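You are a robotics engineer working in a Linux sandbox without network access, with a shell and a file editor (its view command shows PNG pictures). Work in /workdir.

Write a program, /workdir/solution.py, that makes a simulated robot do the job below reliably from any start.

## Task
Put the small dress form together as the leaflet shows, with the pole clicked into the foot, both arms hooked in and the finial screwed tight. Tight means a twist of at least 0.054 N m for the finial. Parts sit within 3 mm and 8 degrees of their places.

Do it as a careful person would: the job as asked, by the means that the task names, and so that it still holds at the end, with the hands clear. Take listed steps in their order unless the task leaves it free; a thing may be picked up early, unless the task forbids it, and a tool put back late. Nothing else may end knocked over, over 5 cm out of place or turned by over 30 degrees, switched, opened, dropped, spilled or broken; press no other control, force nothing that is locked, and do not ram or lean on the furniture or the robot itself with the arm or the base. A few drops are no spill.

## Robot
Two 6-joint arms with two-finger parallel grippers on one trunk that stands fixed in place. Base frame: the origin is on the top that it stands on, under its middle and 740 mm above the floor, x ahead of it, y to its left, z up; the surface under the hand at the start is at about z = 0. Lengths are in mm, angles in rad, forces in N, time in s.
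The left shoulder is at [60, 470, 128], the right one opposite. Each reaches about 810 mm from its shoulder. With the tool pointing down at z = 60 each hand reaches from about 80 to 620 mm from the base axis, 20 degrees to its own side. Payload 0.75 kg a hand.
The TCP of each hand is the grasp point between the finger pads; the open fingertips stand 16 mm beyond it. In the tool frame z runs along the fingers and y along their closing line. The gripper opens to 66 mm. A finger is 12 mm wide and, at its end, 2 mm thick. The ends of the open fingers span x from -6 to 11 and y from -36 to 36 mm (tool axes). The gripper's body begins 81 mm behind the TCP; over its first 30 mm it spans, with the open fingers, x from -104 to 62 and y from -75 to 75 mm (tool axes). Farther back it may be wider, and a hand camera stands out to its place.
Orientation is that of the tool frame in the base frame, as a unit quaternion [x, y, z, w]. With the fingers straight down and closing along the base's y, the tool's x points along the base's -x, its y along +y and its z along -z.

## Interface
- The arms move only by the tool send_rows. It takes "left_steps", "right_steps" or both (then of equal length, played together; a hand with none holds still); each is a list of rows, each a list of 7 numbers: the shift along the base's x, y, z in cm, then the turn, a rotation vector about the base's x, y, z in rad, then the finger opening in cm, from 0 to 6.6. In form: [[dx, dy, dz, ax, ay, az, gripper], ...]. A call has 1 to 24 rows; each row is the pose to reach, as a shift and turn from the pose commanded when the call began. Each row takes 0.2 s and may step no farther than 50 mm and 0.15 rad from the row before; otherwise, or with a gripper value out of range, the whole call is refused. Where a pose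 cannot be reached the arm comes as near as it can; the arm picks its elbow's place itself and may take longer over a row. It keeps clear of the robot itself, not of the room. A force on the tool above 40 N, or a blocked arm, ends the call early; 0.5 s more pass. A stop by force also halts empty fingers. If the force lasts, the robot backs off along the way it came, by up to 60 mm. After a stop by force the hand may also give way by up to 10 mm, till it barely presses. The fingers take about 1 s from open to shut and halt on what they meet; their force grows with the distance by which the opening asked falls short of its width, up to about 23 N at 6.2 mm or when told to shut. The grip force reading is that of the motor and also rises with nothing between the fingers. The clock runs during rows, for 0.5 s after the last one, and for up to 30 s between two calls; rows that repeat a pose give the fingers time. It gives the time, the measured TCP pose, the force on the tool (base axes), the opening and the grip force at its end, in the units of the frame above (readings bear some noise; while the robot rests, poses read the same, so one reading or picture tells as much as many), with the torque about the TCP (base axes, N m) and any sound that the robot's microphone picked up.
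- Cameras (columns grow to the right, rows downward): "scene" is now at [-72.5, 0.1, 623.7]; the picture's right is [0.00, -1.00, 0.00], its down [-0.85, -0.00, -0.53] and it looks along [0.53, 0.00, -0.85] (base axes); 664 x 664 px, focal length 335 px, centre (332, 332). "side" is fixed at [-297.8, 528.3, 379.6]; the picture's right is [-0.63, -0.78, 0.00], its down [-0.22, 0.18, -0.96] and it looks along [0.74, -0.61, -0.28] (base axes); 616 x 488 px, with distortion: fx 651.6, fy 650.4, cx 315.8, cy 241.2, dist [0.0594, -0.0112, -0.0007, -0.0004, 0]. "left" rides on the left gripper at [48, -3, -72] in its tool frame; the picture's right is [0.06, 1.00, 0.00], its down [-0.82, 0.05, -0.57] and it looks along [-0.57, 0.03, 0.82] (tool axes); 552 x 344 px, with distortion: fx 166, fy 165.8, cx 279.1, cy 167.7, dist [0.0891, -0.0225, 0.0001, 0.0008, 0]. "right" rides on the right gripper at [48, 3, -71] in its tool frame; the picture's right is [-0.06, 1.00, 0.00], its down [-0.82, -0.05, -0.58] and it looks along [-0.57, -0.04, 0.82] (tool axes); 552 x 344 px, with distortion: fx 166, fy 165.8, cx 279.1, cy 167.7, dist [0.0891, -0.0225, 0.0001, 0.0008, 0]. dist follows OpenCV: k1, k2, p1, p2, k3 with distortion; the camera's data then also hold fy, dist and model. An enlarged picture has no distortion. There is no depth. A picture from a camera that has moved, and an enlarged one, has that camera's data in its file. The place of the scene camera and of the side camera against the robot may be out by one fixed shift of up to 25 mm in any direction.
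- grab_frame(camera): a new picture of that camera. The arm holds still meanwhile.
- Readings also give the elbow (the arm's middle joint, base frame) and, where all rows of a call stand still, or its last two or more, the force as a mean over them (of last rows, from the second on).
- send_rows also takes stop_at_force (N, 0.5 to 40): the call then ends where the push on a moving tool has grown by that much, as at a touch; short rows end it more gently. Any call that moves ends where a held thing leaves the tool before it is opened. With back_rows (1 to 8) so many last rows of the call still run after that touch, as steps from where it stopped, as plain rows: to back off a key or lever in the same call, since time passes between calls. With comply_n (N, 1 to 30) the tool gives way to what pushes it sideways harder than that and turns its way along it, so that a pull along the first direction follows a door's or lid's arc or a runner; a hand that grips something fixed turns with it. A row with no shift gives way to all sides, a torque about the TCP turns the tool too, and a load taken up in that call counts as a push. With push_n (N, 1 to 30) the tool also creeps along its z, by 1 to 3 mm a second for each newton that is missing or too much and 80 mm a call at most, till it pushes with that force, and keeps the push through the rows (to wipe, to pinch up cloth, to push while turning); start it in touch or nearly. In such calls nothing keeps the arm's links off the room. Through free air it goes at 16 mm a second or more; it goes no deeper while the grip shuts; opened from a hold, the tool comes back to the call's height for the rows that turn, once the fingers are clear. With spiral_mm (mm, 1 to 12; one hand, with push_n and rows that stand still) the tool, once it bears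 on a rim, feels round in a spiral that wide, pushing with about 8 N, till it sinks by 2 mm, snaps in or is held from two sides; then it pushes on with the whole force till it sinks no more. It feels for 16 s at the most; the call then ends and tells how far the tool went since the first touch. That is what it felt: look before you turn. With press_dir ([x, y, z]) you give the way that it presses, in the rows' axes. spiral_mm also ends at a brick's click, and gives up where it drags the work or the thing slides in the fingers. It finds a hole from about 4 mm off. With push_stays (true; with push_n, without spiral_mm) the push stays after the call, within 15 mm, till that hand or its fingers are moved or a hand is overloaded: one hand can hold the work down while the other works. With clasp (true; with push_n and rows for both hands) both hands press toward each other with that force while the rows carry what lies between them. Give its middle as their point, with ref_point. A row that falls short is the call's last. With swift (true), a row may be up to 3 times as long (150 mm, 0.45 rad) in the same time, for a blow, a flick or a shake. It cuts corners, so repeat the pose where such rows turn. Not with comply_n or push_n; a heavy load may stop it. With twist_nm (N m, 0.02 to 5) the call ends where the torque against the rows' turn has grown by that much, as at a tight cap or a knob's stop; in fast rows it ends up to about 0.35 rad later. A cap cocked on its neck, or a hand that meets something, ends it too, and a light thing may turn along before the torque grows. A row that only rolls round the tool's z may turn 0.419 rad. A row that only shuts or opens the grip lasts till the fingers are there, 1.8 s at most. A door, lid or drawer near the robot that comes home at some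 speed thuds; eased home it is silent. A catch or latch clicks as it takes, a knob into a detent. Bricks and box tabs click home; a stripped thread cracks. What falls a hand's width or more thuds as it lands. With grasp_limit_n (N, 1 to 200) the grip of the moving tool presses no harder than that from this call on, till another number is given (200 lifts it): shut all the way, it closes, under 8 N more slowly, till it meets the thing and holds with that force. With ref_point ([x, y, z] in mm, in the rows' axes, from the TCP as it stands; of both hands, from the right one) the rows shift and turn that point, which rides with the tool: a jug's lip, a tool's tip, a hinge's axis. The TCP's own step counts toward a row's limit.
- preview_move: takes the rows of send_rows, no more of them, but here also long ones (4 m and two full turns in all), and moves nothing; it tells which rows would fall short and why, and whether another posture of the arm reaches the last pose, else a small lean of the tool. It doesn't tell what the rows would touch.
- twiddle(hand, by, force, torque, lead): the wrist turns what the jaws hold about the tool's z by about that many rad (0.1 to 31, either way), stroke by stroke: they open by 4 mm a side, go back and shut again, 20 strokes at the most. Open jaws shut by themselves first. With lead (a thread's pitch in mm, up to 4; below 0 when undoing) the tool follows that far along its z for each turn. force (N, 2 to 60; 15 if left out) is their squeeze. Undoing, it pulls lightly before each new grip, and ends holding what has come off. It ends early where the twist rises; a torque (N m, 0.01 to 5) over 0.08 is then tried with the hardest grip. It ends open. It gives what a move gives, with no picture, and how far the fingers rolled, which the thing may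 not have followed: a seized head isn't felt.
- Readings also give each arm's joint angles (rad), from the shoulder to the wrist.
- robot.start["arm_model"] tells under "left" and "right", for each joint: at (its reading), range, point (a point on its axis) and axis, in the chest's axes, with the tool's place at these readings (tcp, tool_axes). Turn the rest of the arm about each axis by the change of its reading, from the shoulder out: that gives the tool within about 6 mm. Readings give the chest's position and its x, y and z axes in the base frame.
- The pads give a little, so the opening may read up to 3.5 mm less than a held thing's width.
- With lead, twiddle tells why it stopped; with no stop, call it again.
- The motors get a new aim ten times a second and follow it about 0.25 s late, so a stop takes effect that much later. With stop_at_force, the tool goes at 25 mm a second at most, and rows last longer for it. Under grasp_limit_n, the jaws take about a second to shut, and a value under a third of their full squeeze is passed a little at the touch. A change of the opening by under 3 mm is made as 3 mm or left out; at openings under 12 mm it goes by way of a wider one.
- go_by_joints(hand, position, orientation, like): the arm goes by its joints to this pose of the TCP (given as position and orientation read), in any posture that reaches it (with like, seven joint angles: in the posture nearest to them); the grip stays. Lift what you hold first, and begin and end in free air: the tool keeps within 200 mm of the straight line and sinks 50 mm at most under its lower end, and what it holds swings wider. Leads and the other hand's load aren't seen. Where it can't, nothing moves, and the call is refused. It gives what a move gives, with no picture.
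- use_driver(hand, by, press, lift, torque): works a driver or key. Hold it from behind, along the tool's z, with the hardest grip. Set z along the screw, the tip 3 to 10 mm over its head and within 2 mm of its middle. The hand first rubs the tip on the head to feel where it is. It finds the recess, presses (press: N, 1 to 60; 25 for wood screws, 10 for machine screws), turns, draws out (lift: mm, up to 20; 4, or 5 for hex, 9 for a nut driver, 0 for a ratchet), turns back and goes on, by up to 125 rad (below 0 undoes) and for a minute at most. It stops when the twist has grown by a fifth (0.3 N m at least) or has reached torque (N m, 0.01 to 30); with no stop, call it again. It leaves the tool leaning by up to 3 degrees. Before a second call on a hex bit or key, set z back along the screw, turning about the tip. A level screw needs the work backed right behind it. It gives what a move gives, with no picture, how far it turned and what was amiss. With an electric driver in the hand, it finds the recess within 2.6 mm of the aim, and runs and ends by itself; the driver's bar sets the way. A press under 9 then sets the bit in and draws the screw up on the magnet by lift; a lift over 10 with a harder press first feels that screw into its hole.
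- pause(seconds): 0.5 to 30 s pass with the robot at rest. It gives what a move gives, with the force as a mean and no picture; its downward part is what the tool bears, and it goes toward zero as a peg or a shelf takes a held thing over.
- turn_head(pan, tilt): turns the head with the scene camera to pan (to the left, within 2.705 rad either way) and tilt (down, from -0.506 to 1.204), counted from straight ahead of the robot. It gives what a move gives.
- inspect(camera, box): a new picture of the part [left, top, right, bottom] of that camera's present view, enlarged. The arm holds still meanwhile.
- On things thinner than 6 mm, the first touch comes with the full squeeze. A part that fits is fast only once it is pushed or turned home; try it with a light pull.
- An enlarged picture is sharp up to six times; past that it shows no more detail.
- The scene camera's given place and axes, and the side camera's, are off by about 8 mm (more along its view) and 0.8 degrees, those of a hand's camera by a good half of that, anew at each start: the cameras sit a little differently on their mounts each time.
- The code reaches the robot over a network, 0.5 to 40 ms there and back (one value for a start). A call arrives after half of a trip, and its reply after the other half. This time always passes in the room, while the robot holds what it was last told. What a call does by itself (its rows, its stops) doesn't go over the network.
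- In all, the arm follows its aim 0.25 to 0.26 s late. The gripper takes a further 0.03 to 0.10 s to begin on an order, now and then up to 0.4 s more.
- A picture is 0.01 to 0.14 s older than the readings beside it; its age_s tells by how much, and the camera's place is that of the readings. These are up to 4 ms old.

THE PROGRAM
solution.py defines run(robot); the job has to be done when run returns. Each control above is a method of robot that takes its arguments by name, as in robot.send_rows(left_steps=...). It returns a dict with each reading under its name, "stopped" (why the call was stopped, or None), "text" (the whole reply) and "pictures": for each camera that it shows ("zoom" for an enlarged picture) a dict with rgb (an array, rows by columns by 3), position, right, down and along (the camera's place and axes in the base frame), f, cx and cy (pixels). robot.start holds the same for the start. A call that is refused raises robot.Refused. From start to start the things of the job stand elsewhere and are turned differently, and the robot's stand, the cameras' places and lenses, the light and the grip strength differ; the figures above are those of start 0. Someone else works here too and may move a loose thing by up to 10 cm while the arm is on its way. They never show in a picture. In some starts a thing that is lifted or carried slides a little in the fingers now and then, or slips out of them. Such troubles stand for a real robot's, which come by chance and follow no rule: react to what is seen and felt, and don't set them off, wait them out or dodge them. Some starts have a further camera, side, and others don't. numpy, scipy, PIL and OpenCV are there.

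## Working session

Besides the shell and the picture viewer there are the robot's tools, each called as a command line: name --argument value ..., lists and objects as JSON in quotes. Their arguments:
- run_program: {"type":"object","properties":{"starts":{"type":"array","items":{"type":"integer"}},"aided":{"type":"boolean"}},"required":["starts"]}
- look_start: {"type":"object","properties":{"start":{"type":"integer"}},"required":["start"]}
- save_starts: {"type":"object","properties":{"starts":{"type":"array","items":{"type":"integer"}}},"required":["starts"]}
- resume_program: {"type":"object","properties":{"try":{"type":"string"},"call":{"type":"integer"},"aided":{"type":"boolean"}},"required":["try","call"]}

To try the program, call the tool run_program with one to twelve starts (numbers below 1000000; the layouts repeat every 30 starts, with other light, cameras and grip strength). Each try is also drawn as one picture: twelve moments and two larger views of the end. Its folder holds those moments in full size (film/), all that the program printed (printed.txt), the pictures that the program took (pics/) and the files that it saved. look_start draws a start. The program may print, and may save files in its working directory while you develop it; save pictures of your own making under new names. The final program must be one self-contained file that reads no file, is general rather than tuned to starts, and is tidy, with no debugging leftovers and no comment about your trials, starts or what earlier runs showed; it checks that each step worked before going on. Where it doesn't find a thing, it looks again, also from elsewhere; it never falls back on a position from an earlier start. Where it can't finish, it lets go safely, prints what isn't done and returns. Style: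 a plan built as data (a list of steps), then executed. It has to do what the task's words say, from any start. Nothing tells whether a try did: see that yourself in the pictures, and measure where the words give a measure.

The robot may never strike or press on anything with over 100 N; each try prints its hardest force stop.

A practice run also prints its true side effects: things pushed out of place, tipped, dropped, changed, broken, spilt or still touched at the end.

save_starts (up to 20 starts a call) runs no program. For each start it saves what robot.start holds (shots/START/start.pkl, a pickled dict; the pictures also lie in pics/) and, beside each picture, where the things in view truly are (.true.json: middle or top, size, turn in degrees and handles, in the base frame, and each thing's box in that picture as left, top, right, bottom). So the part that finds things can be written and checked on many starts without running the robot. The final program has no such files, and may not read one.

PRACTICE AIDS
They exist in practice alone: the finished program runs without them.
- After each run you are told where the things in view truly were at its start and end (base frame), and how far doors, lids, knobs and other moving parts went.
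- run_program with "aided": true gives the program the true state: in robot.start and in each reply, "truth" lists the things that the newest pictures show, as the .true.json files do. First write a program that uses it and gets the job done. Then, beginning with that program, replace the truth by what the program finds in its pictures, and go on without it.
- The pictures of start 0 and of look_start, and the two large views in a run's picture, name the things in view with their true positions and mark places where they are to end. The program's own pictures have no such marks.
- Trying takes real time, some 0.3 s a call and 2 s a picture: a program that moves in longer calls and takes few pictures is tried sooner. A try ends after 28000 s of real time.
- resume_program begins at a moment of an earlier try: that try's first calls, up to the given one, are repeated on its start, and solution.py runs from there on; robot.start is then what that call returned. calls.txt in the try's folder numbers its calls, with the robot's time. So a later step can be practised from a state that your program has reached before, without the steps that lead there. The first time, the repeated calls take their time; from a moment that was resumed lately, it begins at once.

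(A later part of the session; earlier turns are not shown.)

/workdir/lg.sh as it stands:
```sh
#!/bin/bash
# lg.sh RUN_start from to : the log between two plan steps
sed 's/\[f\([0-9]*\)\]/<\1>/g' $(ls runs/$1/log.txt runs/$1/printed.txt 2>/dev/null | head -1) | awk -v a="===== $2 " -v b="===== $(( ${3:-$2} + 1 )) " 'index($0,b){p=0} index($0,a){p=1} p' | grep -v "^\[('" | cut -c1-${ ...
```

```bash
cd /workdir; cat src/k_plan.py src/h_rig.py
```

```text
# ---------------------------------------------------------------- choosing grips

STANDOFF = 50.0


def opening_for(width):
    return min(OPEN, width + 12)


class Stop:
    """A pose of a part that a hand comes to along its fingers, and that the part enters or leaves straight up."""

    def __init__(self, place, rise, kind):
        self.place, self.rise, self.kind = place, rise, kind

    def empty_way(self, grips, count):
        tools = (self.place @ grips)[..., None, :, :]
        return tools @ np.array([pose(-EZ * back) for back in np.linspace(STANDOFF, 0, count)])

    def loaded_way(self, grips, count):
        tools = (self.place @ grips)[..., None, :, :]
        return np.array([pose(EZ * height) for height in np.linspace(0, self.rise, count)]) @ tools


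class Leg:
    """One carry: an arm takes a part with a grip and brings it to a stop."""

    def __init__(self, arm, grip, width, stop):
        self.arm, self.grip, self.width, self.stop = arm, grip, width, stop

    def slipped(self):
        """Whether the part sits in the fingers much otherwise than was planned."""
        miss = gap(inv(self.arm.held), self.grip)
        return norm(miss[:3]) > 5 or norm(miss[3:]) > 8 * DEG


def strain(arm, tools):
    """How awkward each run of tool poses is for an arm; infinite where it cannot follow them."""
    joints = arm.readings_for(tools)
    freedom = arm.freedom(joints).min(-1)
    smooth = np.abs(np.diff(joints, axis=-2)).max((-1, -2)) < 0.9
    return np.where(smooth & (freedom > 0.08), 4 * np.maximum(0, 0.55 - freedom), np.inf)


def poor_sight(tools, eye):
    """Hands see a joint best from the side and with their camera beneath; they should not hide it from the eye."""
    lean = np.arccos(np.clip(-tools[..., 2, 2], -1, 1))
    in_line = np.sum(tools[..., :3, 2] * unit(tools[..., :3, 3] - eye), -1)
    return 1.5 * (tools[..., 2, 0] > 0) + ((lean - 48 * DEG) / (20 * DEG)) ** 2 + 8 * np.maximum(0, in_line - 0.6)


class Planner:
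    """Finds how a part gets from where it is to a goal: directly, by way of the board, or from hand to hand."""

    def __init__(self, bench, part, goals, grips=None):
        self.bench, self.part, self.goals, self.arms = bench, part, goals, bench.rig.arms
        self.grips, self.widths, self.costs = map(np.array, zip(*(grips or part.grips + part.spare)))
        self.hulls, self.rooms, self.fits = bench.obstacles([part]), {}, {}
        self.start, self.holding = (Stop(part.place, bench.headroom(part), "lying"),), None
        for arm in self.arms:
            if arm.load is part:
                self.start, self.holding = (), [(0.0, arm, len(self.grips), ())]
                self.fits[len(self.grips)] = True
                self.grips = np.concatenate([self.grips, [inv(arm.held)]])
                self.widths, self.costs = np.r_[self.widths, arm.opening + 1.5], np.r_[self.costs, 0]
        for grip in part.tried:
            self.costs = self.costs + 6 * (np.abs(self.grips[:, :3, 2] - grip[:3, 2]).max(1) < 0.2)

    def effort(self, arm, stop, index):
        """The cost of each of these grips at a stop, obstacles aside."""
        grips = self.grips[index]
        tools = np.concatenate([stop.empty_way(grips, 2), stop.loaded_way(grips, 3)[:, 1:]], 1)
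        cost = strain(arm, tools)
        if stop.kind == "goal":
            return cost + self.costs[index] / 2 + poor_sight(tools[:, 1], self.bench.rig.scene_camera[:3, 3])
        return np.where(tools[:, 1, 2, 2] < -0.45, cost + self.costs[index] / 2, np.inf)

    def suits(self, k):
        """Whether the hand can come to a grip and close without fouling the part itself."""
        if k not in self.fits:
            hulls, width = self.part.shape.hulls, self.widths[k]
            way = Stop(np.eye(4), 0, "air").empty_way(self.grips[k], 6)
            self.fits[k] = (Space(None, hulls, width + 4, floor=False).hand_room(way[-1], 2).min() > 0
                            and Space(None, hulls, opening_for(width), floor=False).hand_room(way, 2).min() > 1
                            and min(hull.at(way[-1]).distance(self.part.skin).min() for hull in PALM) > 6)
        return self.fits[k]

    def tightness(self, arm, stop, k):
        """The cost of the obstacles near a grip at a stop; infinite where the arm would touch them."""
        if (arm, stop, k) not in self.rooms:
            grip, width, room = self.grips[k], self.widths[k], -1
            ways = ((opening_for(width), stop.empty_way(grip, 1 + 4)[::-1]),
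                    (width, stop.loaded_way(grip, 2 + int(stop.rise / 20))))
            if Space(arm, self.hulls, ways[0][0]).hand_room(ways[0][1][0], 1)[0] > 0.5 and self.suits(k):
                room = min(Space(arm, self.hulls, opening).clearance(arm.readings_for(way), 8).min()
                           for opening, way in ways)
            self.rooms[arm, stop, k] = 5 / (room + 0.5) if room > 0.5 else np.inf
        return self.rooms[arm, stop, k]

    def ranked(self, stop_lists, among=None, wanted=8):
        """The best (cost, arm, grip, stops) that work at all stops of one of the lists."""
        options = []
        for arm, stops in product(self.arms, stop_lists):
            index = range(len(self.grips)) if among is None else {k for _, a, k, _ in among if a is arm}
            index, cost = np.array(sorted(index), int), np.zeros(len(index))
            for stop in stops:
                if len(index):
                    cost = cost + self.effort(arm, stop, index)
                    index, cost = index[np.isfinite(cost)], cost[np.isfinite(cost)]
            options += [(c, arm, k, stops) for c, k in zip(cost, index)]
        best = []
        for cost, arm, k, stops in sorted(options, key=lambda option: option[0])[:2500]:
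            if len(best) >= wanted and cost > best[wanted // 8][0] - 0.6 * len(stops):
                break
            for stop in stops:
                cost += self.tightness(arm, stop, k) if np.isfinite(cost) else 0
            if np.isfinite(cost):
                best = sorted(best + [(cost, arm, k, stops)], key=lambda option: option[0])
        return best

    def choices(self, stop_lists):
        """Many good options for each of the arms."""
        return [option for arm in self.arms
                for option in self.ranked(stop_lists, [(0, arm, k, ()) for k in range(len(self.grips))], 80)]

    def leg(self, option):
        _, arm, k, stops = option
        return Leg(arm, self.grips[k], self.widths[k], stops[-1])

    def facing(self, giver, taker):
        return self.grips[giver, :3, 2] @ self.grips[taker, :3, 2] < 0.3

    def hands_apart(self, giver, taker):
        """The room between two hands while one comes to its grip and the other leaves its own."""
        least = 12.0 * self.facing(giver, taker)
        for still, moving in ((giver, taker), (taker, giver)):
            hulls = hand_hulls(self.grips[still], self.widths[still])
            way = Stop(np.eye(4), 0, "air").empty_way(self.grips[moving], 4)
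            space = Space(None, hulls, opening_for(self.widths[moving]), floor=False)
            least = min(least, space.hand_room(way, least).min()) if least > 4 else least
        return least

    def meeting(self, giver, taker):
        """The cost and the stop of the best place in the air for one hand to pass the part to the other."""
        turns = Rotation.random(1200, random_state=1).as_matrix()
        spots = apply(self.arms[0].first_base, list(product((190, 260), (-150, 0, 150), (250, 330))))
        places = np.array([pose(spot, turn) for spot in spots for turn in turns]) @ pose(-self.part.middle)
        sight = unit(places[:, :3, 3] - self.bench.rig.scene_camera[:3, 3])
        cost, ways = 0, []
        for _, arm, k, _ in (giver, taker):
            ways.append(places[:, None] @ Stop(np.eye(4), 0, "air").empty_way(self.grips[k], 3))
            joints = arm.readings_for(ways[-1][:, -1])
            cost = cost + strain(arm, ways[-1]) + 0.1 * norm(joints[:, [3, 5]])
            cost = cost + 2 * np.maximum(0, np.sum(ways[-1][:, -1, :3, 2] * sight, 1))
        for n in np.argsort(cost)[:40]:
            room = 20.0 if np.isfinite(cost[n]) else 0
            for (_, arm, k, _), way, (_, other, j, _), beside in zip((giver, taker), ways, (taker, giver), ways[::-1]):
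                if room > 15:
                    links = arm_hulls(other, other.readings_for(beside[n, -1]), self.widths[j])[-2:]
                    space = Space(arm, self.hulls + links, OPEN, apply(inv(self.grips[k]), self.part.skin))
                    room = space.clearance(arm.readings_for(way[n]), room).min()
            if room > 15:
                return cost[n], Stop(places[n], 0, "air")
        return np.inf, None

    def by_hand(self, givers, takers):
        pairs = sorted(((g, t) for g in givers for t in takers if g[1] is not t[1]), key=lambda p: p[0][0] + p[1][0])
        pairs = [(g, t) for g, t in pairs if self.facing(g[2], t[2])]
        rated = []
        for giver, taker in pairs[::1 + len(pairs) // 600]:
            room = self.hands_apart(giver[2], taker[2])
            if room > 4:
                rated.append((giver[0] + taker[0] + 12 / room, giver, taker))
        plans = []
        for cost, giver, taker in sorted(rated, key=lambda r: r[0])[:24:3]:
            more, stop = self.meeting(giver, taker) if len(plans) < 3 else (np.inf, None)
            if stop:
                plans.append((cost + more, [self.leg((*giver[:3], [stop])), self.leg(taker)]))
        return plans

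    def free_stops(self):
        """Places on the board, clear of other things, where the part could lie in the nearest of its usual ways."""
        part = self.part
        rest = min(part.rests, key=lambda rest: norm(rest[2, :3] - part.place[2, :3])) @ pose(-part.middle)
        spots, room = self.bench.open_spots(part)
        reach = norm(apply(rest, part.skin)[:, :2]).max()
        free = spots[(room > reach + 22) & over_board(spots, -reach - 4)]
        return [Stop(rested(part, upright(spot, yaw) @ rest), 45.0, "lying")
                for spot in free[::1 + len(free) // 24] for yaw in np.arange(8) * np.pi / 4]

    def by_board(self, givers, takers, stops):
        plans = []
        onward = self.ranked([(stop, goal) for stop in stops for goal in self.goals], takers, 200)
        for stop in list({option[3][0]: None for option in onward})[:12]:
            first = self.ranked([(*self.start, stop)], givers)
            if first:
                plans.append((first[0][0] + next(o[0] for o in onward if o[3][0] is stop), [self.leg(first[0])]))
        return plans

    def go_betweens(self, takers):
        """Grips from which the other hand can take the part over with one of the grips of takers."""
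        usual = len(self.part.grips)
        some = [*RANDOM.permutation(usual)[:120], *usual + RANDOM.permutation(len(self.part.spare))[:120]]
        return [(self.costs[k], arm, k, [Stop(None, 0, "hand")]) for arm in self.arms for k in some if self.suits(k)
                and any(self.hands_apart(k, j) > 6 for _, _, j, _ in [t for t in takers if t[1] is not arm][:60:6])]

    def roundabout(self, givers, takers, stops):
        """Plans that pass the part to and fro between the hands, or only set it down the usual way up."""
        plans = self.by_hand(givers, self.go_betweens(takers))
        if plans:
            return plans
        middle = apply(self.arms[0].first_base, (250, 0, 0))
        stops = sorted(stops, key=lambda stop: norm(stop.place[:3, 3] - middle) + RANDOM.uniform(0, 150))[:40]
        plans = [(o[0], [self.leg(o)]) for o in self.ranked([(*self.start, stop) for stop in stops], givers)]
        if plans:
            return plans
        setters = self.choices([(stop,) for stop in stops[::3]])
        return self.by_hand(givers, setters) or self.by_hand(givers, self.go_betweens(setters))

    def legs(self):
        """The carries that come next; unless they end at the goal, the part has to be planned for anew."""
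        direct = self.ranked([(*self.start, goal) for goal in self.goals], self.holding)
        plans = [(option[0] - 3, [self.leg(option)]) for option in direct[:1]]
        if not plans or plans[0][0] > 4:
            givers = self.holding or self.choices([self.start])
            takers = self.choices([(goal,) for goal in self.goals])
            stops = self.free_stops()
            plans += self.by_board(givers, takers, stops) + self.by_hand(givers, takers)
            plans = plans or givers and self.roundabout(givers, takers, stops)
        self.cost = min([p[0] for p in plans] + [99])  # DEV
        return min(plans, key=lambda plan: plan[0])[1] if plans else []
# ---------------------------------------------------------------- moving and looking

HAND_ZOOM = (0.25, 0.0, 0.75, 0.5)


class Rig:
    """The robot: moves that make up for the play of the joints, and pictures placed in the world."""

    def __init__(self, robot):
        self.robot = robot
        self.arms = [Arm(side, robot.start) for side in ("left", "right")]
        self.plain = {name: robot.start["pictures"][name] for name in ("scene", "left", "right")}
        self.scene_camera, self.heard = None, ""

    def other(self, arm):
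        return self.arms[1 - self.arms.index(arm)]

    def hear(self, reply):
        self.heard += str(reply.get("heard") or "")
        if reply.get("heard"): log("HEARD", reply["heard"])  # DEV
        return reply

    def note(self, reply):
        self.hear(reply)
        for arm in self.arms:
            arm.update(reply)

    def send(self, arm, aims, **options):
        """Plays tool poses (as the motors read them), one a row; tells why the robot stopped, if it did."""
        aims = [step for before, aim in zip([arm.aim] + aims, aims) for step in straight(before, aim, 45, 0.1)]
        for first in range(0, len(aims), 24):
            batch = aims[first:first + 24]
            rows = [[*(gap(aim, arm.aim) / (10, 10, 10, 1, 1, 1)).tolist(), float(arm.grip) / 10] for aim in batch]
            reply = self.robot.send_rows(**{arm.side + "_steps": rows}, **options)
            self.note(reply)
            arm.aim = batch[-1]
            stopped = reply["stopped"] or next((name for name in reply if "out of reach" in name), None)
            if stopped:
                log("STOPPED", arm.side, stopped, arm.force, reply.get("heard"))  # DEV
                self.anchor(arm)
                return stopped
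        return None

    def drive(self, arm, path, learn=True, **options):
        """Follows joint readings, each joint led by the drag of its friction in the way that it goes."""
        aims, trailing = [], arm.joints
        for joints in path:
            trailing = np.clip(trailing, joints - 0.002, joints + 0.002)
            way = (joints - trailing) / 0.002
            aims.append(arm.chain(joints + arm.droop(joints) + arm.sag + way * DRAG)[0])
        stopped = self.send(arm, aims, **options)
        if learn and not stopped:
            arm.sag = np.clip(arm.sag + 0.4 * (np.abs(way) > 0.7) * (path[-1] - arm.joints), -0.015, 0.015)
        return stopped

    def follow(self, arm, corners):
        path = paced(corners, 0.045 if arm.load else 0.06)
        arm.sag = arm.sag * np.exp(-travel(corners[0], corners[-1]))
        ease = [path[-1] + share * (path[-2] - path[-1]) for share in (0.4, 0.1)]
        stopped = self.drive(arm, [*path[1:-1], *ease, path[-1]])
        if stopped:
            raise Trouble(f"the {arm.side} arm was stopped on its way: {stopped}")

    def glide(self, arm, tool, step=6.0, **options):
        """Takes the tool straight to a world pose, so many mm a row."""
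        return self.drive(arm, [arm.readings_for(p) for p in straight(arm.tool(), tool, step)], **options)

    def settle(self, arm, tool, within=0.7, tries=5, point=(0, 0, 0), heed=(1, 1, 1)):
        """Works the tool to a nearby world pose; gives the mm that a point of it is still off, weighed by heed."""
        for attempt in range(tries + 1):
            miss = norm((apply(tool, point) - apply(arm.tool(), point)) * heed)
            if attempt == tries or (miss < within and norm(gap(tool, arm.tool())[3:]) < within * DEG):
                return miss
            self.drive(arm, [arm.readings_for(tool)])

    def anchor(self, arm):
        """Makes the present pose the commanded one, from which rows count."""
        aim = arm.chain(arm.joints + arm.droop(arm.joints))[0]
        turn = Rotation.from_matrix(aim[:3, :3]).as_quat()
        try:
            self.note(self.robot.go_by_joints(hand=arm.side, position=aim[:3, 3].tolist(), orientation=turn.tolist()))
        except self.robot.Refused:
            log("anchor refused")  # DEV
            aim = arm.read
        arm.aim, arm.sag = aim, np.zeros(6)

    def press(self, arm, force, **options):
        """Pushes straight down with a force, giving way to the sides; anchor has to follow."""
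        rows = [[0.0] * 6 + [float(arm.grip) / 10]] * 12
        reply = self.robot.send_rows(**{arm.side + "_steps": rows}, push_n=force, press_dir=[0, 0, -1], **options)
        self.note(reply)
        log("press", force, options, reply["stopped"], reply.get("heard"), arm.force, arm.tool()[:3, 3])  # DEV
        return reply["stopped"]

    def jaws(self, arm, opening, **options):
        arm.grip = float(np.clip(opening, 0, OPEN))
        self.send(arm, [arm.aim] * 2, **options)
        return arm.opening

    def picture(self, camera, part=None):
        """A new picture; part is the box to enlarge, in shares of the width and height."""
        if part is None:
            self.plain[camera] = self.hear(self.robot.grab_frame(camera=camera))["pictures"][camera]
            return self.plain[camera]
        height, width = self.plain[camera]["rgb"].shape[:2]
        corners = np.multiply(part, (width, height, width, height))
        return self.hear(self.robot.inspect(camera=camera, box=corners.tolist()))["pictures"]["zoom"]

    def part_round(self, name, camera, points, least):
        """The box of a camera's picture that holds the points and is no smaller than least."""
        plain = self.plain[name]
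        local = apply(inv(camera), points)
        pixels = plain["f"] * local[:, :2] / np.maximum(local[:, 2:], 20) + (plain["cx"], plain["cy"])
        shares = np.clip(pixels / plain["rgb"].shape[1::-1], 0, 1)
        half = max(least, np.ptp(shares, axis=0).max()) / 2
        middle = np.clip((shares.min(0) + shares.max(0)) / 2, half, 1 - half)
        return np.r_[middle - half, middle + half]

    def scene_view(self, points=None):
        part = None if points is None else self.part_round("scene", self.scene_camera, points, 1 / 6)
        return View(self.picture("scene", part), self.scene_camera)

    def hand_view(self, arm, points=None):
        camera = arm.camera(arm.joints)
        part = HAND_ZOOM if points is None else self.part_round(arm.side, camera, points, 1 / 6)
        return View(self.picture(arm.side, part), camera)

    def find_board(self):
        """The scene camera's pose over the board."""
        given = read_camera(self.picture("scene"))
        whole = View(self.plain["scene"], given)
        rough = shifted(given, board_shift(whole, np.arange(-500, 201, 10.0)))
        patches = [[(x, y, BOARD_TOP) for x in (-170, 150) for y in ys] for ys in ((-340, -40), (40, 340), (-300, 300))]
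        views = [View(self.picture("scene", self.part_round("scene", rough, patch, 0)), rough) for patch in patches]
        found = []
        for view in views:
            view.camera = rough
            whole.camera = seek_grid(view, line_image(view)[0], 3 * DEG)
            if whole.camera is not None:
                guess = shifted(whole.camera, board_shift(whole, GRID_STEP * np.arange(-1, 2)))
                found.append(track_grid(views, guess, spread(10, 1)))
        if not found or max(f[2] for f in found) < 200:
            raise Trouble("the grid of the board is not to be seen")
        return max(found, key=lambda f: f[2])[0]

    def place_robot(self):
        """Finds roughly where the robot stands in the world."""
        self.scene_camera = self.find_board()
        for arm in self.arms:
            arm.first_base = pose((self.scene_camera[:3, 3] - self.plain["scene"]["position"]) * (1, 1, 0))

    def follow_board(self):
        """Takes in a shift of the board against the robot; tells whether there was one."""
        change = self.find_board() @ inv(self.scene_camera)
        change = upright((*change[:2, 3], 0), yaw_of(change))
        log("board", gap(change, np.eye(4)) / spread(1, 1))  # DEV
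        if norm(change[:3, 3]) + 200 * abs(yaw_of(change)) < 1.5:
            return False
        self.scene_camera = change @ self.scene_camera
        for arm in self.arms:
            arm.first_base = change @ arm.first_base
            arm.sightings = [(joints, change @ camera, whiten) for joints, camera, whiten in arm.sightings]
        return True

    def sight_grid(self, arm, landmarks, view=None):
        """Finds the hand camera's pose from the grid and lets the arm learn its errors from it."""
        view = view or self.hand_view(arm)
        joints, expected = arm.joints, arm.camera(arm.joints)
        doubt = arm.doubt(joints) + spread(0.7, 0.15)
        guess, views = expected, [view]
        if doubt[:3].max() > 2.5 or doubt[3:].max() > 0.6 * DEG:
            guess = seek_grid(view, line_image(view)[0], min(3 * doubt[3:].max(), 10 * DEG) + DEG)
            if guess is None:
                return False
            views.append(View(self.picture(arm.side), guess))
            hand = hand_hulls(guess @ inv(arm.mount()), arm.opening)
            reach = min(np.ceil(3 * doubt[:2].max() / 10), 7)
            guess = shifted(guess, outline_shift(views[1], landmarks, hand, 10 * np.arange(-reach, reach + 1)))
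        camera, information, count, share = track_grid(views, guess, 2 * doubt, (6, 4, 3, 2, 1.5))
        believed = count > 60 and share > 0.5 and np.all(np.abs(gap(camera, expected)) < 4.5 * doubt)
        if believed:
            arm.learn(joints, camera, information)
        view.camera = arm.camera(joints)
        return believed
```

```bash
cd /workdir; cat src/a_base.py; cat t_yaw.py; python3 t_yaw.py 035; ./lg.sh 035_start135 11 | cut -c1-220
```

```text
"""Puts the small dress form together: pole, stem, four body blocks, two arms, neck, plate, finial.

The arms are soft and read their own place badly, so everything is measured by sight. The grid on the
project board is the common frame ("world") of all cameras; known shapes are fitted to picture edges.
Lengths are in mm, angles in rad. A pose is a 4 x 4 matrix.
"""
import copy
from itertools import product

import cv2
import numpy as np
from scipy.ndimage import gaussian_filter1d
from scipy.spatial import ConvexHull
from scipy.spatial.transform import Rotation

DEG = np.pi / 180
EX, EY, EZ = np.eye(3)
BOARD_TOP = 9.0
RANDOM = np.random.default_rng(0)


class Trouble(Exception):
    """A step that did not work."""


# ---------------------------------------------------------------- geometry

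def rot(vector):
    return cv2.Rodrigues(np.asarray(vector, float))[0]


def rotvec(matrix):
    return Rotation.from_matrix(matrix[:3, :3]).as_rotvec()


def pose(position=(0, 0, 0), rotation=None):
    out = np.eye(4)
    out[:3, 3] = position
    if rotation is not None:
        out[:3, :3] = rotation
    return out


def inv(p):
    return pose(-p[:3, :3].T @ p[:3, 3], p[:3, :3].T)


def apply(p, points):
    return np.asarray(points, float) @ p[:3, :3].T + p[:3, 3]


def nudge(p, step):
    """The pose shifted by step[:3] and turned about its own origin by step[3:], in outer axes."""
    return pose(p[:3, 3] + step[:3], rot(step[3:]) @ p[:3, :3])


def gap(a, b):
    """The step that nudges pose b to pose a."""
    return np.r_[a[:3, 3] - b[:3, 3], rotvec(a[:3, :3] @ b[:3, :3].T)]


def shifted(p, shift):
    return pose(p[:3, 3] + shift, p[:3, :3])


def upright(position, yaw):
    return pose(position, rot(EZ * yaw))


def aimed(position, azimuth, lean, roll=0.0):
    """Tool pose whose fingers lean from straight down toward an azimuth; at roll 0 its camera is beneath."""
    return pose(position, rot(EZ * azimuth) @ rot(EY * (np.pi - lean)) @ rot(EZ * roll))


def backed(tool, distance):
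    return shifted(tool, -distance * tool[:3, 2])


def yaw_of(p):
    return np.arctan2(p[1, 0] - p[0, 1], p[0, 0] + p[1, 1])


def lean_of(p):
    return np.arccos(np.clip(p[2, 2], -1, 1))


def wrap(angle, period=2 * np.pi):
    return (angle + period / 2) % period - period / 2


def norm(v):
    return np.linalg.norm(v, axis=-1)


def unit(v):
    return v / np.maximum(norm(v), 1e-12)[..., None]


def spread(shift, turn):
    """Standard deviations of a pose: mm and degrees, each one number or three."""
    return np.r_[np.ones(3) * shift, np.ones(3) * turn * DEG]
# history of the shoulder's true yaw (off the nearest right angle), with plan steps.  t_yaw.py RUN
import sys,re,glob; from rec import load
for d in sorted(glob.glob('runs/%s_start*'%sys.argv[1])):
    L=load(d); steps={int(m[2]):m[1] for m in re.finditer(r'===== (\d+) .* call (\d+)',open(d+'/log.txt').read())}; out=[]; last=None; on=False
    for n,(name,k,r) in enumerate(L):
        if n in steps and int(steps[n])>=11: out.append('|%s|'%steps[n])
        t=[t for t in r.get('truth',[]) if 'shoulder' in t['name']]
        if t and 190<t[0]['centre'][2]<262 and t[0]['tilt']<3:
            y=(t[0]['yaw']+45)%90-45; z=int(t[0]['centre'][2])
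            if y!=last: out.append('%d%s'%(y,'' if z<199 else '@%d'%z)); last=y
    print(d[9:],' '.join(out))
start114 0@260 1@248 0@230 |11| |12| -1 -2 |13| |14| |15| |16| |17|
start119 1@258 |11| 0 1 |12| 0 -1 |13| |14| |15| |16| |17|
start120 0@258 -1@254 0@217 -1@201 0 |11| -1 |12| |13| |14| |15| |16| -2 |17|
start121 -5 |11| -4 -5 |12| -6 -5 |13| |14| |15| |16| -4 |17|
start123 0@261 |11| 1 0 |12| |13| |14| |15| |16| |17|
start129 0@261 |11| |12| |13| |14| |15| |16| |17|
start134 -1@260 0 |11| 1 |12| 0 |13| |14| |15| |16| |17|
start135 34@232 1@259 0@257 1@247 0@229 |11| 2 3 5 4 5 6 5 6 5 |12| 6 |13| 5 |14| |15| |16| 4 |17|
start142 0@258 1@254 0@249 1@231 |11| 2 |12| 1 |13| |14| |15| |16| |17|
start146 0@258 |11| -1 0 -1 |12| 0 -1 -2 -1 |13| |14| |15| |16| |17|
start147 0@261 1@233 0@213 |11| 1 0 |12| -1 0 |13| |14| |15| |16| |17|
start8 1@259 |11| |12| 0 |13| |14| |15| |16| |17|
===== 11 hook in the first arm call 473 cpu 70 real 863
form 0 0.81 [0.5, -0.1, -0.1, 0.0, -0.1, -0.1]
plan padded arm [('left', 'air', 43, [[0.0, 0.8, -0.6], [-12.0, -11.8, 7.5]]), ('right', 'goal', 16, [[0.9, -0.0, -0.5], [-26.2, 0.0, -55.0]])]
spot padded arm 0.89 [1.3, -0.5, 0.1, -1.4, -1.2, -0.7] [0.6, 0.5, -1.3]
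<46>spot padded arm 0.86 [0.2, 0.2, -0.1, 0.2, 0.1, -0.1] [0.5, 0.6, -1.5]
<47>take padded arm opening 41.4 43.0
regard padded arm 0.8 [0.7, -0.8, 1.6, 0.4, -0.1, -0.1] [0.1, 1.0, -0.8] []
<48>spot padded arm 0.89 [-2.5, -2.2, 1.5, 0.9, -0.0, 0.3] [1.6, -0.1, -0.9]
<49>spot padded arm 0.96 [0.4, -0.1, -0.0, 0.1, 0.1, 0.3] [1.1, -0.3, -0.5]
<50>take padded arm opening 14.4 16.0
regard padded arm 0.86 [-1.7, 1.5, 1.3, -0.8, 0.2, -0.2] [1.7, -0.1, -1.5] []
<51>DETOUR right True
watch 150 4518.91
regard padded arm 0.52 [0.8, -1.8, 0.4, -0.5, -0.7, -1.7] [0.4, 0.0, -0.6] [[0.7, 1.0, 0.0]]
regard shoulder block 0.82 [-0.7, -0.2, 0.0, -0.1, 0.0, 0.0] [0.4, 0.0, -0.6] [[0.7, 1.0, 0.0]]
<52>line up 0 [-3.4, 11.9, -11.9] 1.0
regard padded arm 0.78 [-0.2, 0.2, -2.6, -4.3, -0.2, 0.3] [0.3, -1.0, -0.6] [[0.9, 0.8, 0.1]]
regard shoulder block 0.76 [-0.2, -0.1, 0.0, -0.0, -0.0, 0.0] [0.3, -1.0, -0.6] [[0.9, 0.8, 0.1]]
<53>line up 1 [0.8, 4.8, 1.7] 0.59
regard padded arm 0.78 [0.1, -0.2, 0.2, -0.0, 0.1, -0.0] [0.3, 0.2, 0.2] [[0.6, 0.9, 0.0]]
regard shoulder block 0.79 [0.3, 0.2, -0.0, 0.0, -0.1, 1.4] [0.3, 0.2, 0.2] [[0.6, 0.9, 0.0]]
<54>line up 2 [0.5, 0.6, -2.0] 0.42
regard padded arm 0.75 [-0.1, 0.0, 0.1, -0.0, 0.1, 0.1] [0.4, 0.2, 0.1] [[0.4, 0.9, 0.1]]
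regard shoulder block 0.83 [0.1, 0.1, -0.0, -0.0, 0.1, 1.5] [0.4, 0.2, 0.1] [[0.4, 0.9, 0.1]]
<55>line up 3 [1.4, 0.4, -0.2] 0.58
regard padded arm 0.76 [-0.1, -0.2, 0.1, 0.1, -0.0, 0.2] [0.5, 0.5, 0.2] [[0.4, 0.8, 0.1]]
regard shoulder block 0.84 [0.1, 0.2, 0.0, -0.1, 0.0, 1.6] [0.5, 0.5, 0.2] [[0.4, 0.8, 0.1]]
<56>line up 4 [0.5, 0.4, 0.1] 0.59
sink 7 [-0.1, -0.0, 14.7, 0.7, -0.3, -0.1] [2.2, 0.7, 10.5]
regard padded arm 0.8 [-0.0, 0.0, 0.1, -0.0, -0.1, -0.1] [0.5, 0.5, 0.1] [[0.8, 0.9, -0.1]]
regard shoulder block 0.83 [0.1, -0.1, -0.0, 0.0, -0.0, 0.6] [0.5, 0.5, 0.1] [[0.8, 0.9, -0.1]]
<57>line up 0 [0.0, -0.0, 8.3] 0.53
regard padded arm 0.77 [-0.1, 0.3, -0.3, -0.1, -0.1, 0.2] [0.8, -0.5, -0.4] [[0.8, 1.1, -0.0]]
regard shoulder block 0.84 [-0.1, 0.1, 0.0, -0.0, 0.0, -0.2] [0.8, -0.5, -0.4] [[0.8, 1.1, -0.0]]
<58>sink 6 [-0.1, 0.4, 9.2, 0.2, -0.1, 0.0] [0.1, 1.3, 5.8]
sink -3 [-0.1, 0.5, 0.7, 0.2, 0.1, 0.1] [-1.1, 1.1, 6.2]
regard padded arm 0.83 [-0.3, 0.0, 0.7, -0.0, -0.0, 0.0] [0.9, -0.6, -0.8] [[0.9, 2.6, 0.6]]
<59>sits padded arm 0.77 [0.0, 0.3, 0.6, 0.5, 0.1, -0.1]
<60>STATE p12 call 584
```

```bash
cd /workdir; cat t13.py; python3 t13.py 035_start135 535 584 shoulder padded chest | cut -c1-260 | head -70
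```

```text
from rec import *
import sys
np.set_printoptions(precision=1,suppress=True,linewidth=220)
L=load('runs/'+sys.argv[1]); a,b=int(sys.argv[2]),int(sys.argv[3]); names=sys.argv[4:]
for n,(c,k,r) in enumerate(L):
    if a<=n<=b:
        side='left' if 'left_steps' in k else 'right' if 'right_steps' in k else k.get('hand')
        if side:
            st=k.get(side+'_steps')
            print(n,c,side,len(st) if st else '',np.array(st[-1])*[10,10,10,57.3,57.3,57.3,10] if st else '',{x:y for x,y in k.items() if 'steps' not in x and x not in('position','orientation','hand')},'->',np.array(r.get(side+'_position',0)),'F',np.array(r.get(side+'_contact_force',0)),'w',r.get(side+'_gripper_width'),r.get(side+'_finger_force'),r.get('stopped') or '',r.get('heard') or '')
        else: print(n,c,k.get('camera'))
        for t in r.get('truth',[]):
            if any(x in t['name'] for x in names): print('       ',t['name'],t['centre'],t['tilt'],t['yaw'])
535 inspect left
        chest block [230.0, 10.0, 166.0] 0 92.0
        shoulder block [230.0, 9.0, 197.0] 0 92.0
        padded arm [130.0, 8.0, 17.0] 88 0.0
        padded arm [231.0, -35.0, 186.0] 0 -90.0
536 inspect left
        chest block [230.0, 10.0, 166.0] 0 92.0
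        shoulder block [230.0, 9.0, 197.0] 0 92.0
        padded arm [130.0, 8.0, 17.0] 88 0.0
        padded arm [231.0, -35.0, 186.0] 0 -90.0
537 send_rows right 1 [ 2.   1.3  1.  -0.  -0.6  1.7  0. ] {} -> [243.  -43.5 189.4] F [ -8.7 -10.2  -1.1] w 12.5 32.8  
        chest block [230.0, 10.0, 166.0] 0 93.0
        shoulder block [230.0, 9.0, 197.0] 0 93.0
        padded arm [130.0, 8.0, 17.0] 88 0.0
        padded arm [231.0, -35.0, 184.0] 0 -88.0
538 send_rows right 1 [-0.2  0.3 -0.4  0.2  0.  -0.1  0. ] {} -> [243.5 -43.3 189.5] F [-6.5 -9.4  2.6] w 12.5 33.3  
        chest block [230.0, 10.0, 166.0] 0 94.0
        shoulder block [230.0, 10.0, 197.0] 0 93.0
        padded arm [130.0, 8.0, 17.0] 88 0.0
        padded arm [231.0, -34.0, 184.0] 0 -88.0
539 inspect right
        chest block [230.0, 10.0, 166.0] 0 94.0
        shoulder block [230.0, 10.0, 197.0] 0 93.0
        padded arm [130.0, 8.0, 17.0] 88 0.0
        padded arm [231.0, -34.0, 184.0] 0 -88.0
540 inspect scene
        chest block [230.0, 10.0, 166.0] 0 94.0
        shoulder block [230.0, 10.0, 197.0] 0 93.0
        padded arm [130.0, 8.0, 17.0] 88 0.0
        padded arm [231.0, -34.0, 184.0] 0 -88.0
541 inspect left
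        chest block [230.0, 10.0, 166.0] 0 94.0
        shoulder block [230.0, 10.0, 197.0] 0 93.0
        padded arm [130.0, 8.0, 17.0] 88 0.0
        padded arm [231.0, -34.0, 184.0] 0 -88.0
542 inspect left
        chest block [230.0, 10.0, 166.0] 0 94.0
        shoulder block [230.0, 10.0, 197.0] 0 93.0
        padded arm [130.0, 8.0, 17.0] 88 0.0
        padded arm [231.0, -34.0, 184.0] 0 -88.0
543 send_rows right 1 [ 2.3  0.1  0.6 -0.  -0.1  1.4  0. ] {} -> [245.9 -42.9 189.3] F [ -9.1 -11.2   0. ] w 12.5 32.9  
        chest block [230.0, 10.0, 166.0] 0 97.0
        shoulder block [230.0, 10.0, 197.0] 0 95.0
        padded arm [130.0, 8.0, 17.0] 88 0.0
        padded arm [234.0, -34.0, 184.0] 0 -87.0
544 send_rows right 1 [-2.4 -0.2  7.8  0.7 -0.7  0.2  0. ] {} -> [245.8 -42.8 189.4] F [-2.7 -5.6 -3. ] w 12.5 32.7  
        chest block [230.0, 10.0, 166.0] 0 96.0
        shoulder block [230.0, 10.0, 197.0] 0 95.0
        padded arm [130.0, 8.0, 17.0] 88 0.0
        padded arm [234.0, -34.0, 184.0] 0 -87.0
545 inspect right
        chest block [230.0, 10.0, 166.0] 0 96.0
        shoulder block [230.0, 10.0, 197.0] 0 95.0
        padded arm [130.0, 8.0, 17.0] 88 0.0
        padded arm [234.0, -34.0, 184.0] 0 -87.0
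546 inspect scene
        chest block [230.0, 10.0, 166.0] 0 96.0
        shoulder block [230.0, 10.0, 197.0] 0 95.0
        padded arm [130.0, 8.0, 17.0] 88 0.0
        padded arm [234.0, -34.0, 184.0] 0 -87.0
547 inspect left
        chest block [230.0, 10.0, 166.0] 0 96.0
        shoulder block [230.0, 10.0, 197.0] 0 95.0
        padded arm [130.0, 8.0, 17.0] 88 0.0
        padded arm [234.0, -34.0, 184.0] 0 -87.0
548 inspect left
        chest block [230.0, 10.0, 166.0] 0 96.0
        shoulder block [230.0, 10.0, 197.0] 0 95.0
        padded arm [130.0, 8.0, 17.0] 88 0.0
        padded arm [234.0, -34.0, 184.0] 0 -87.0
```

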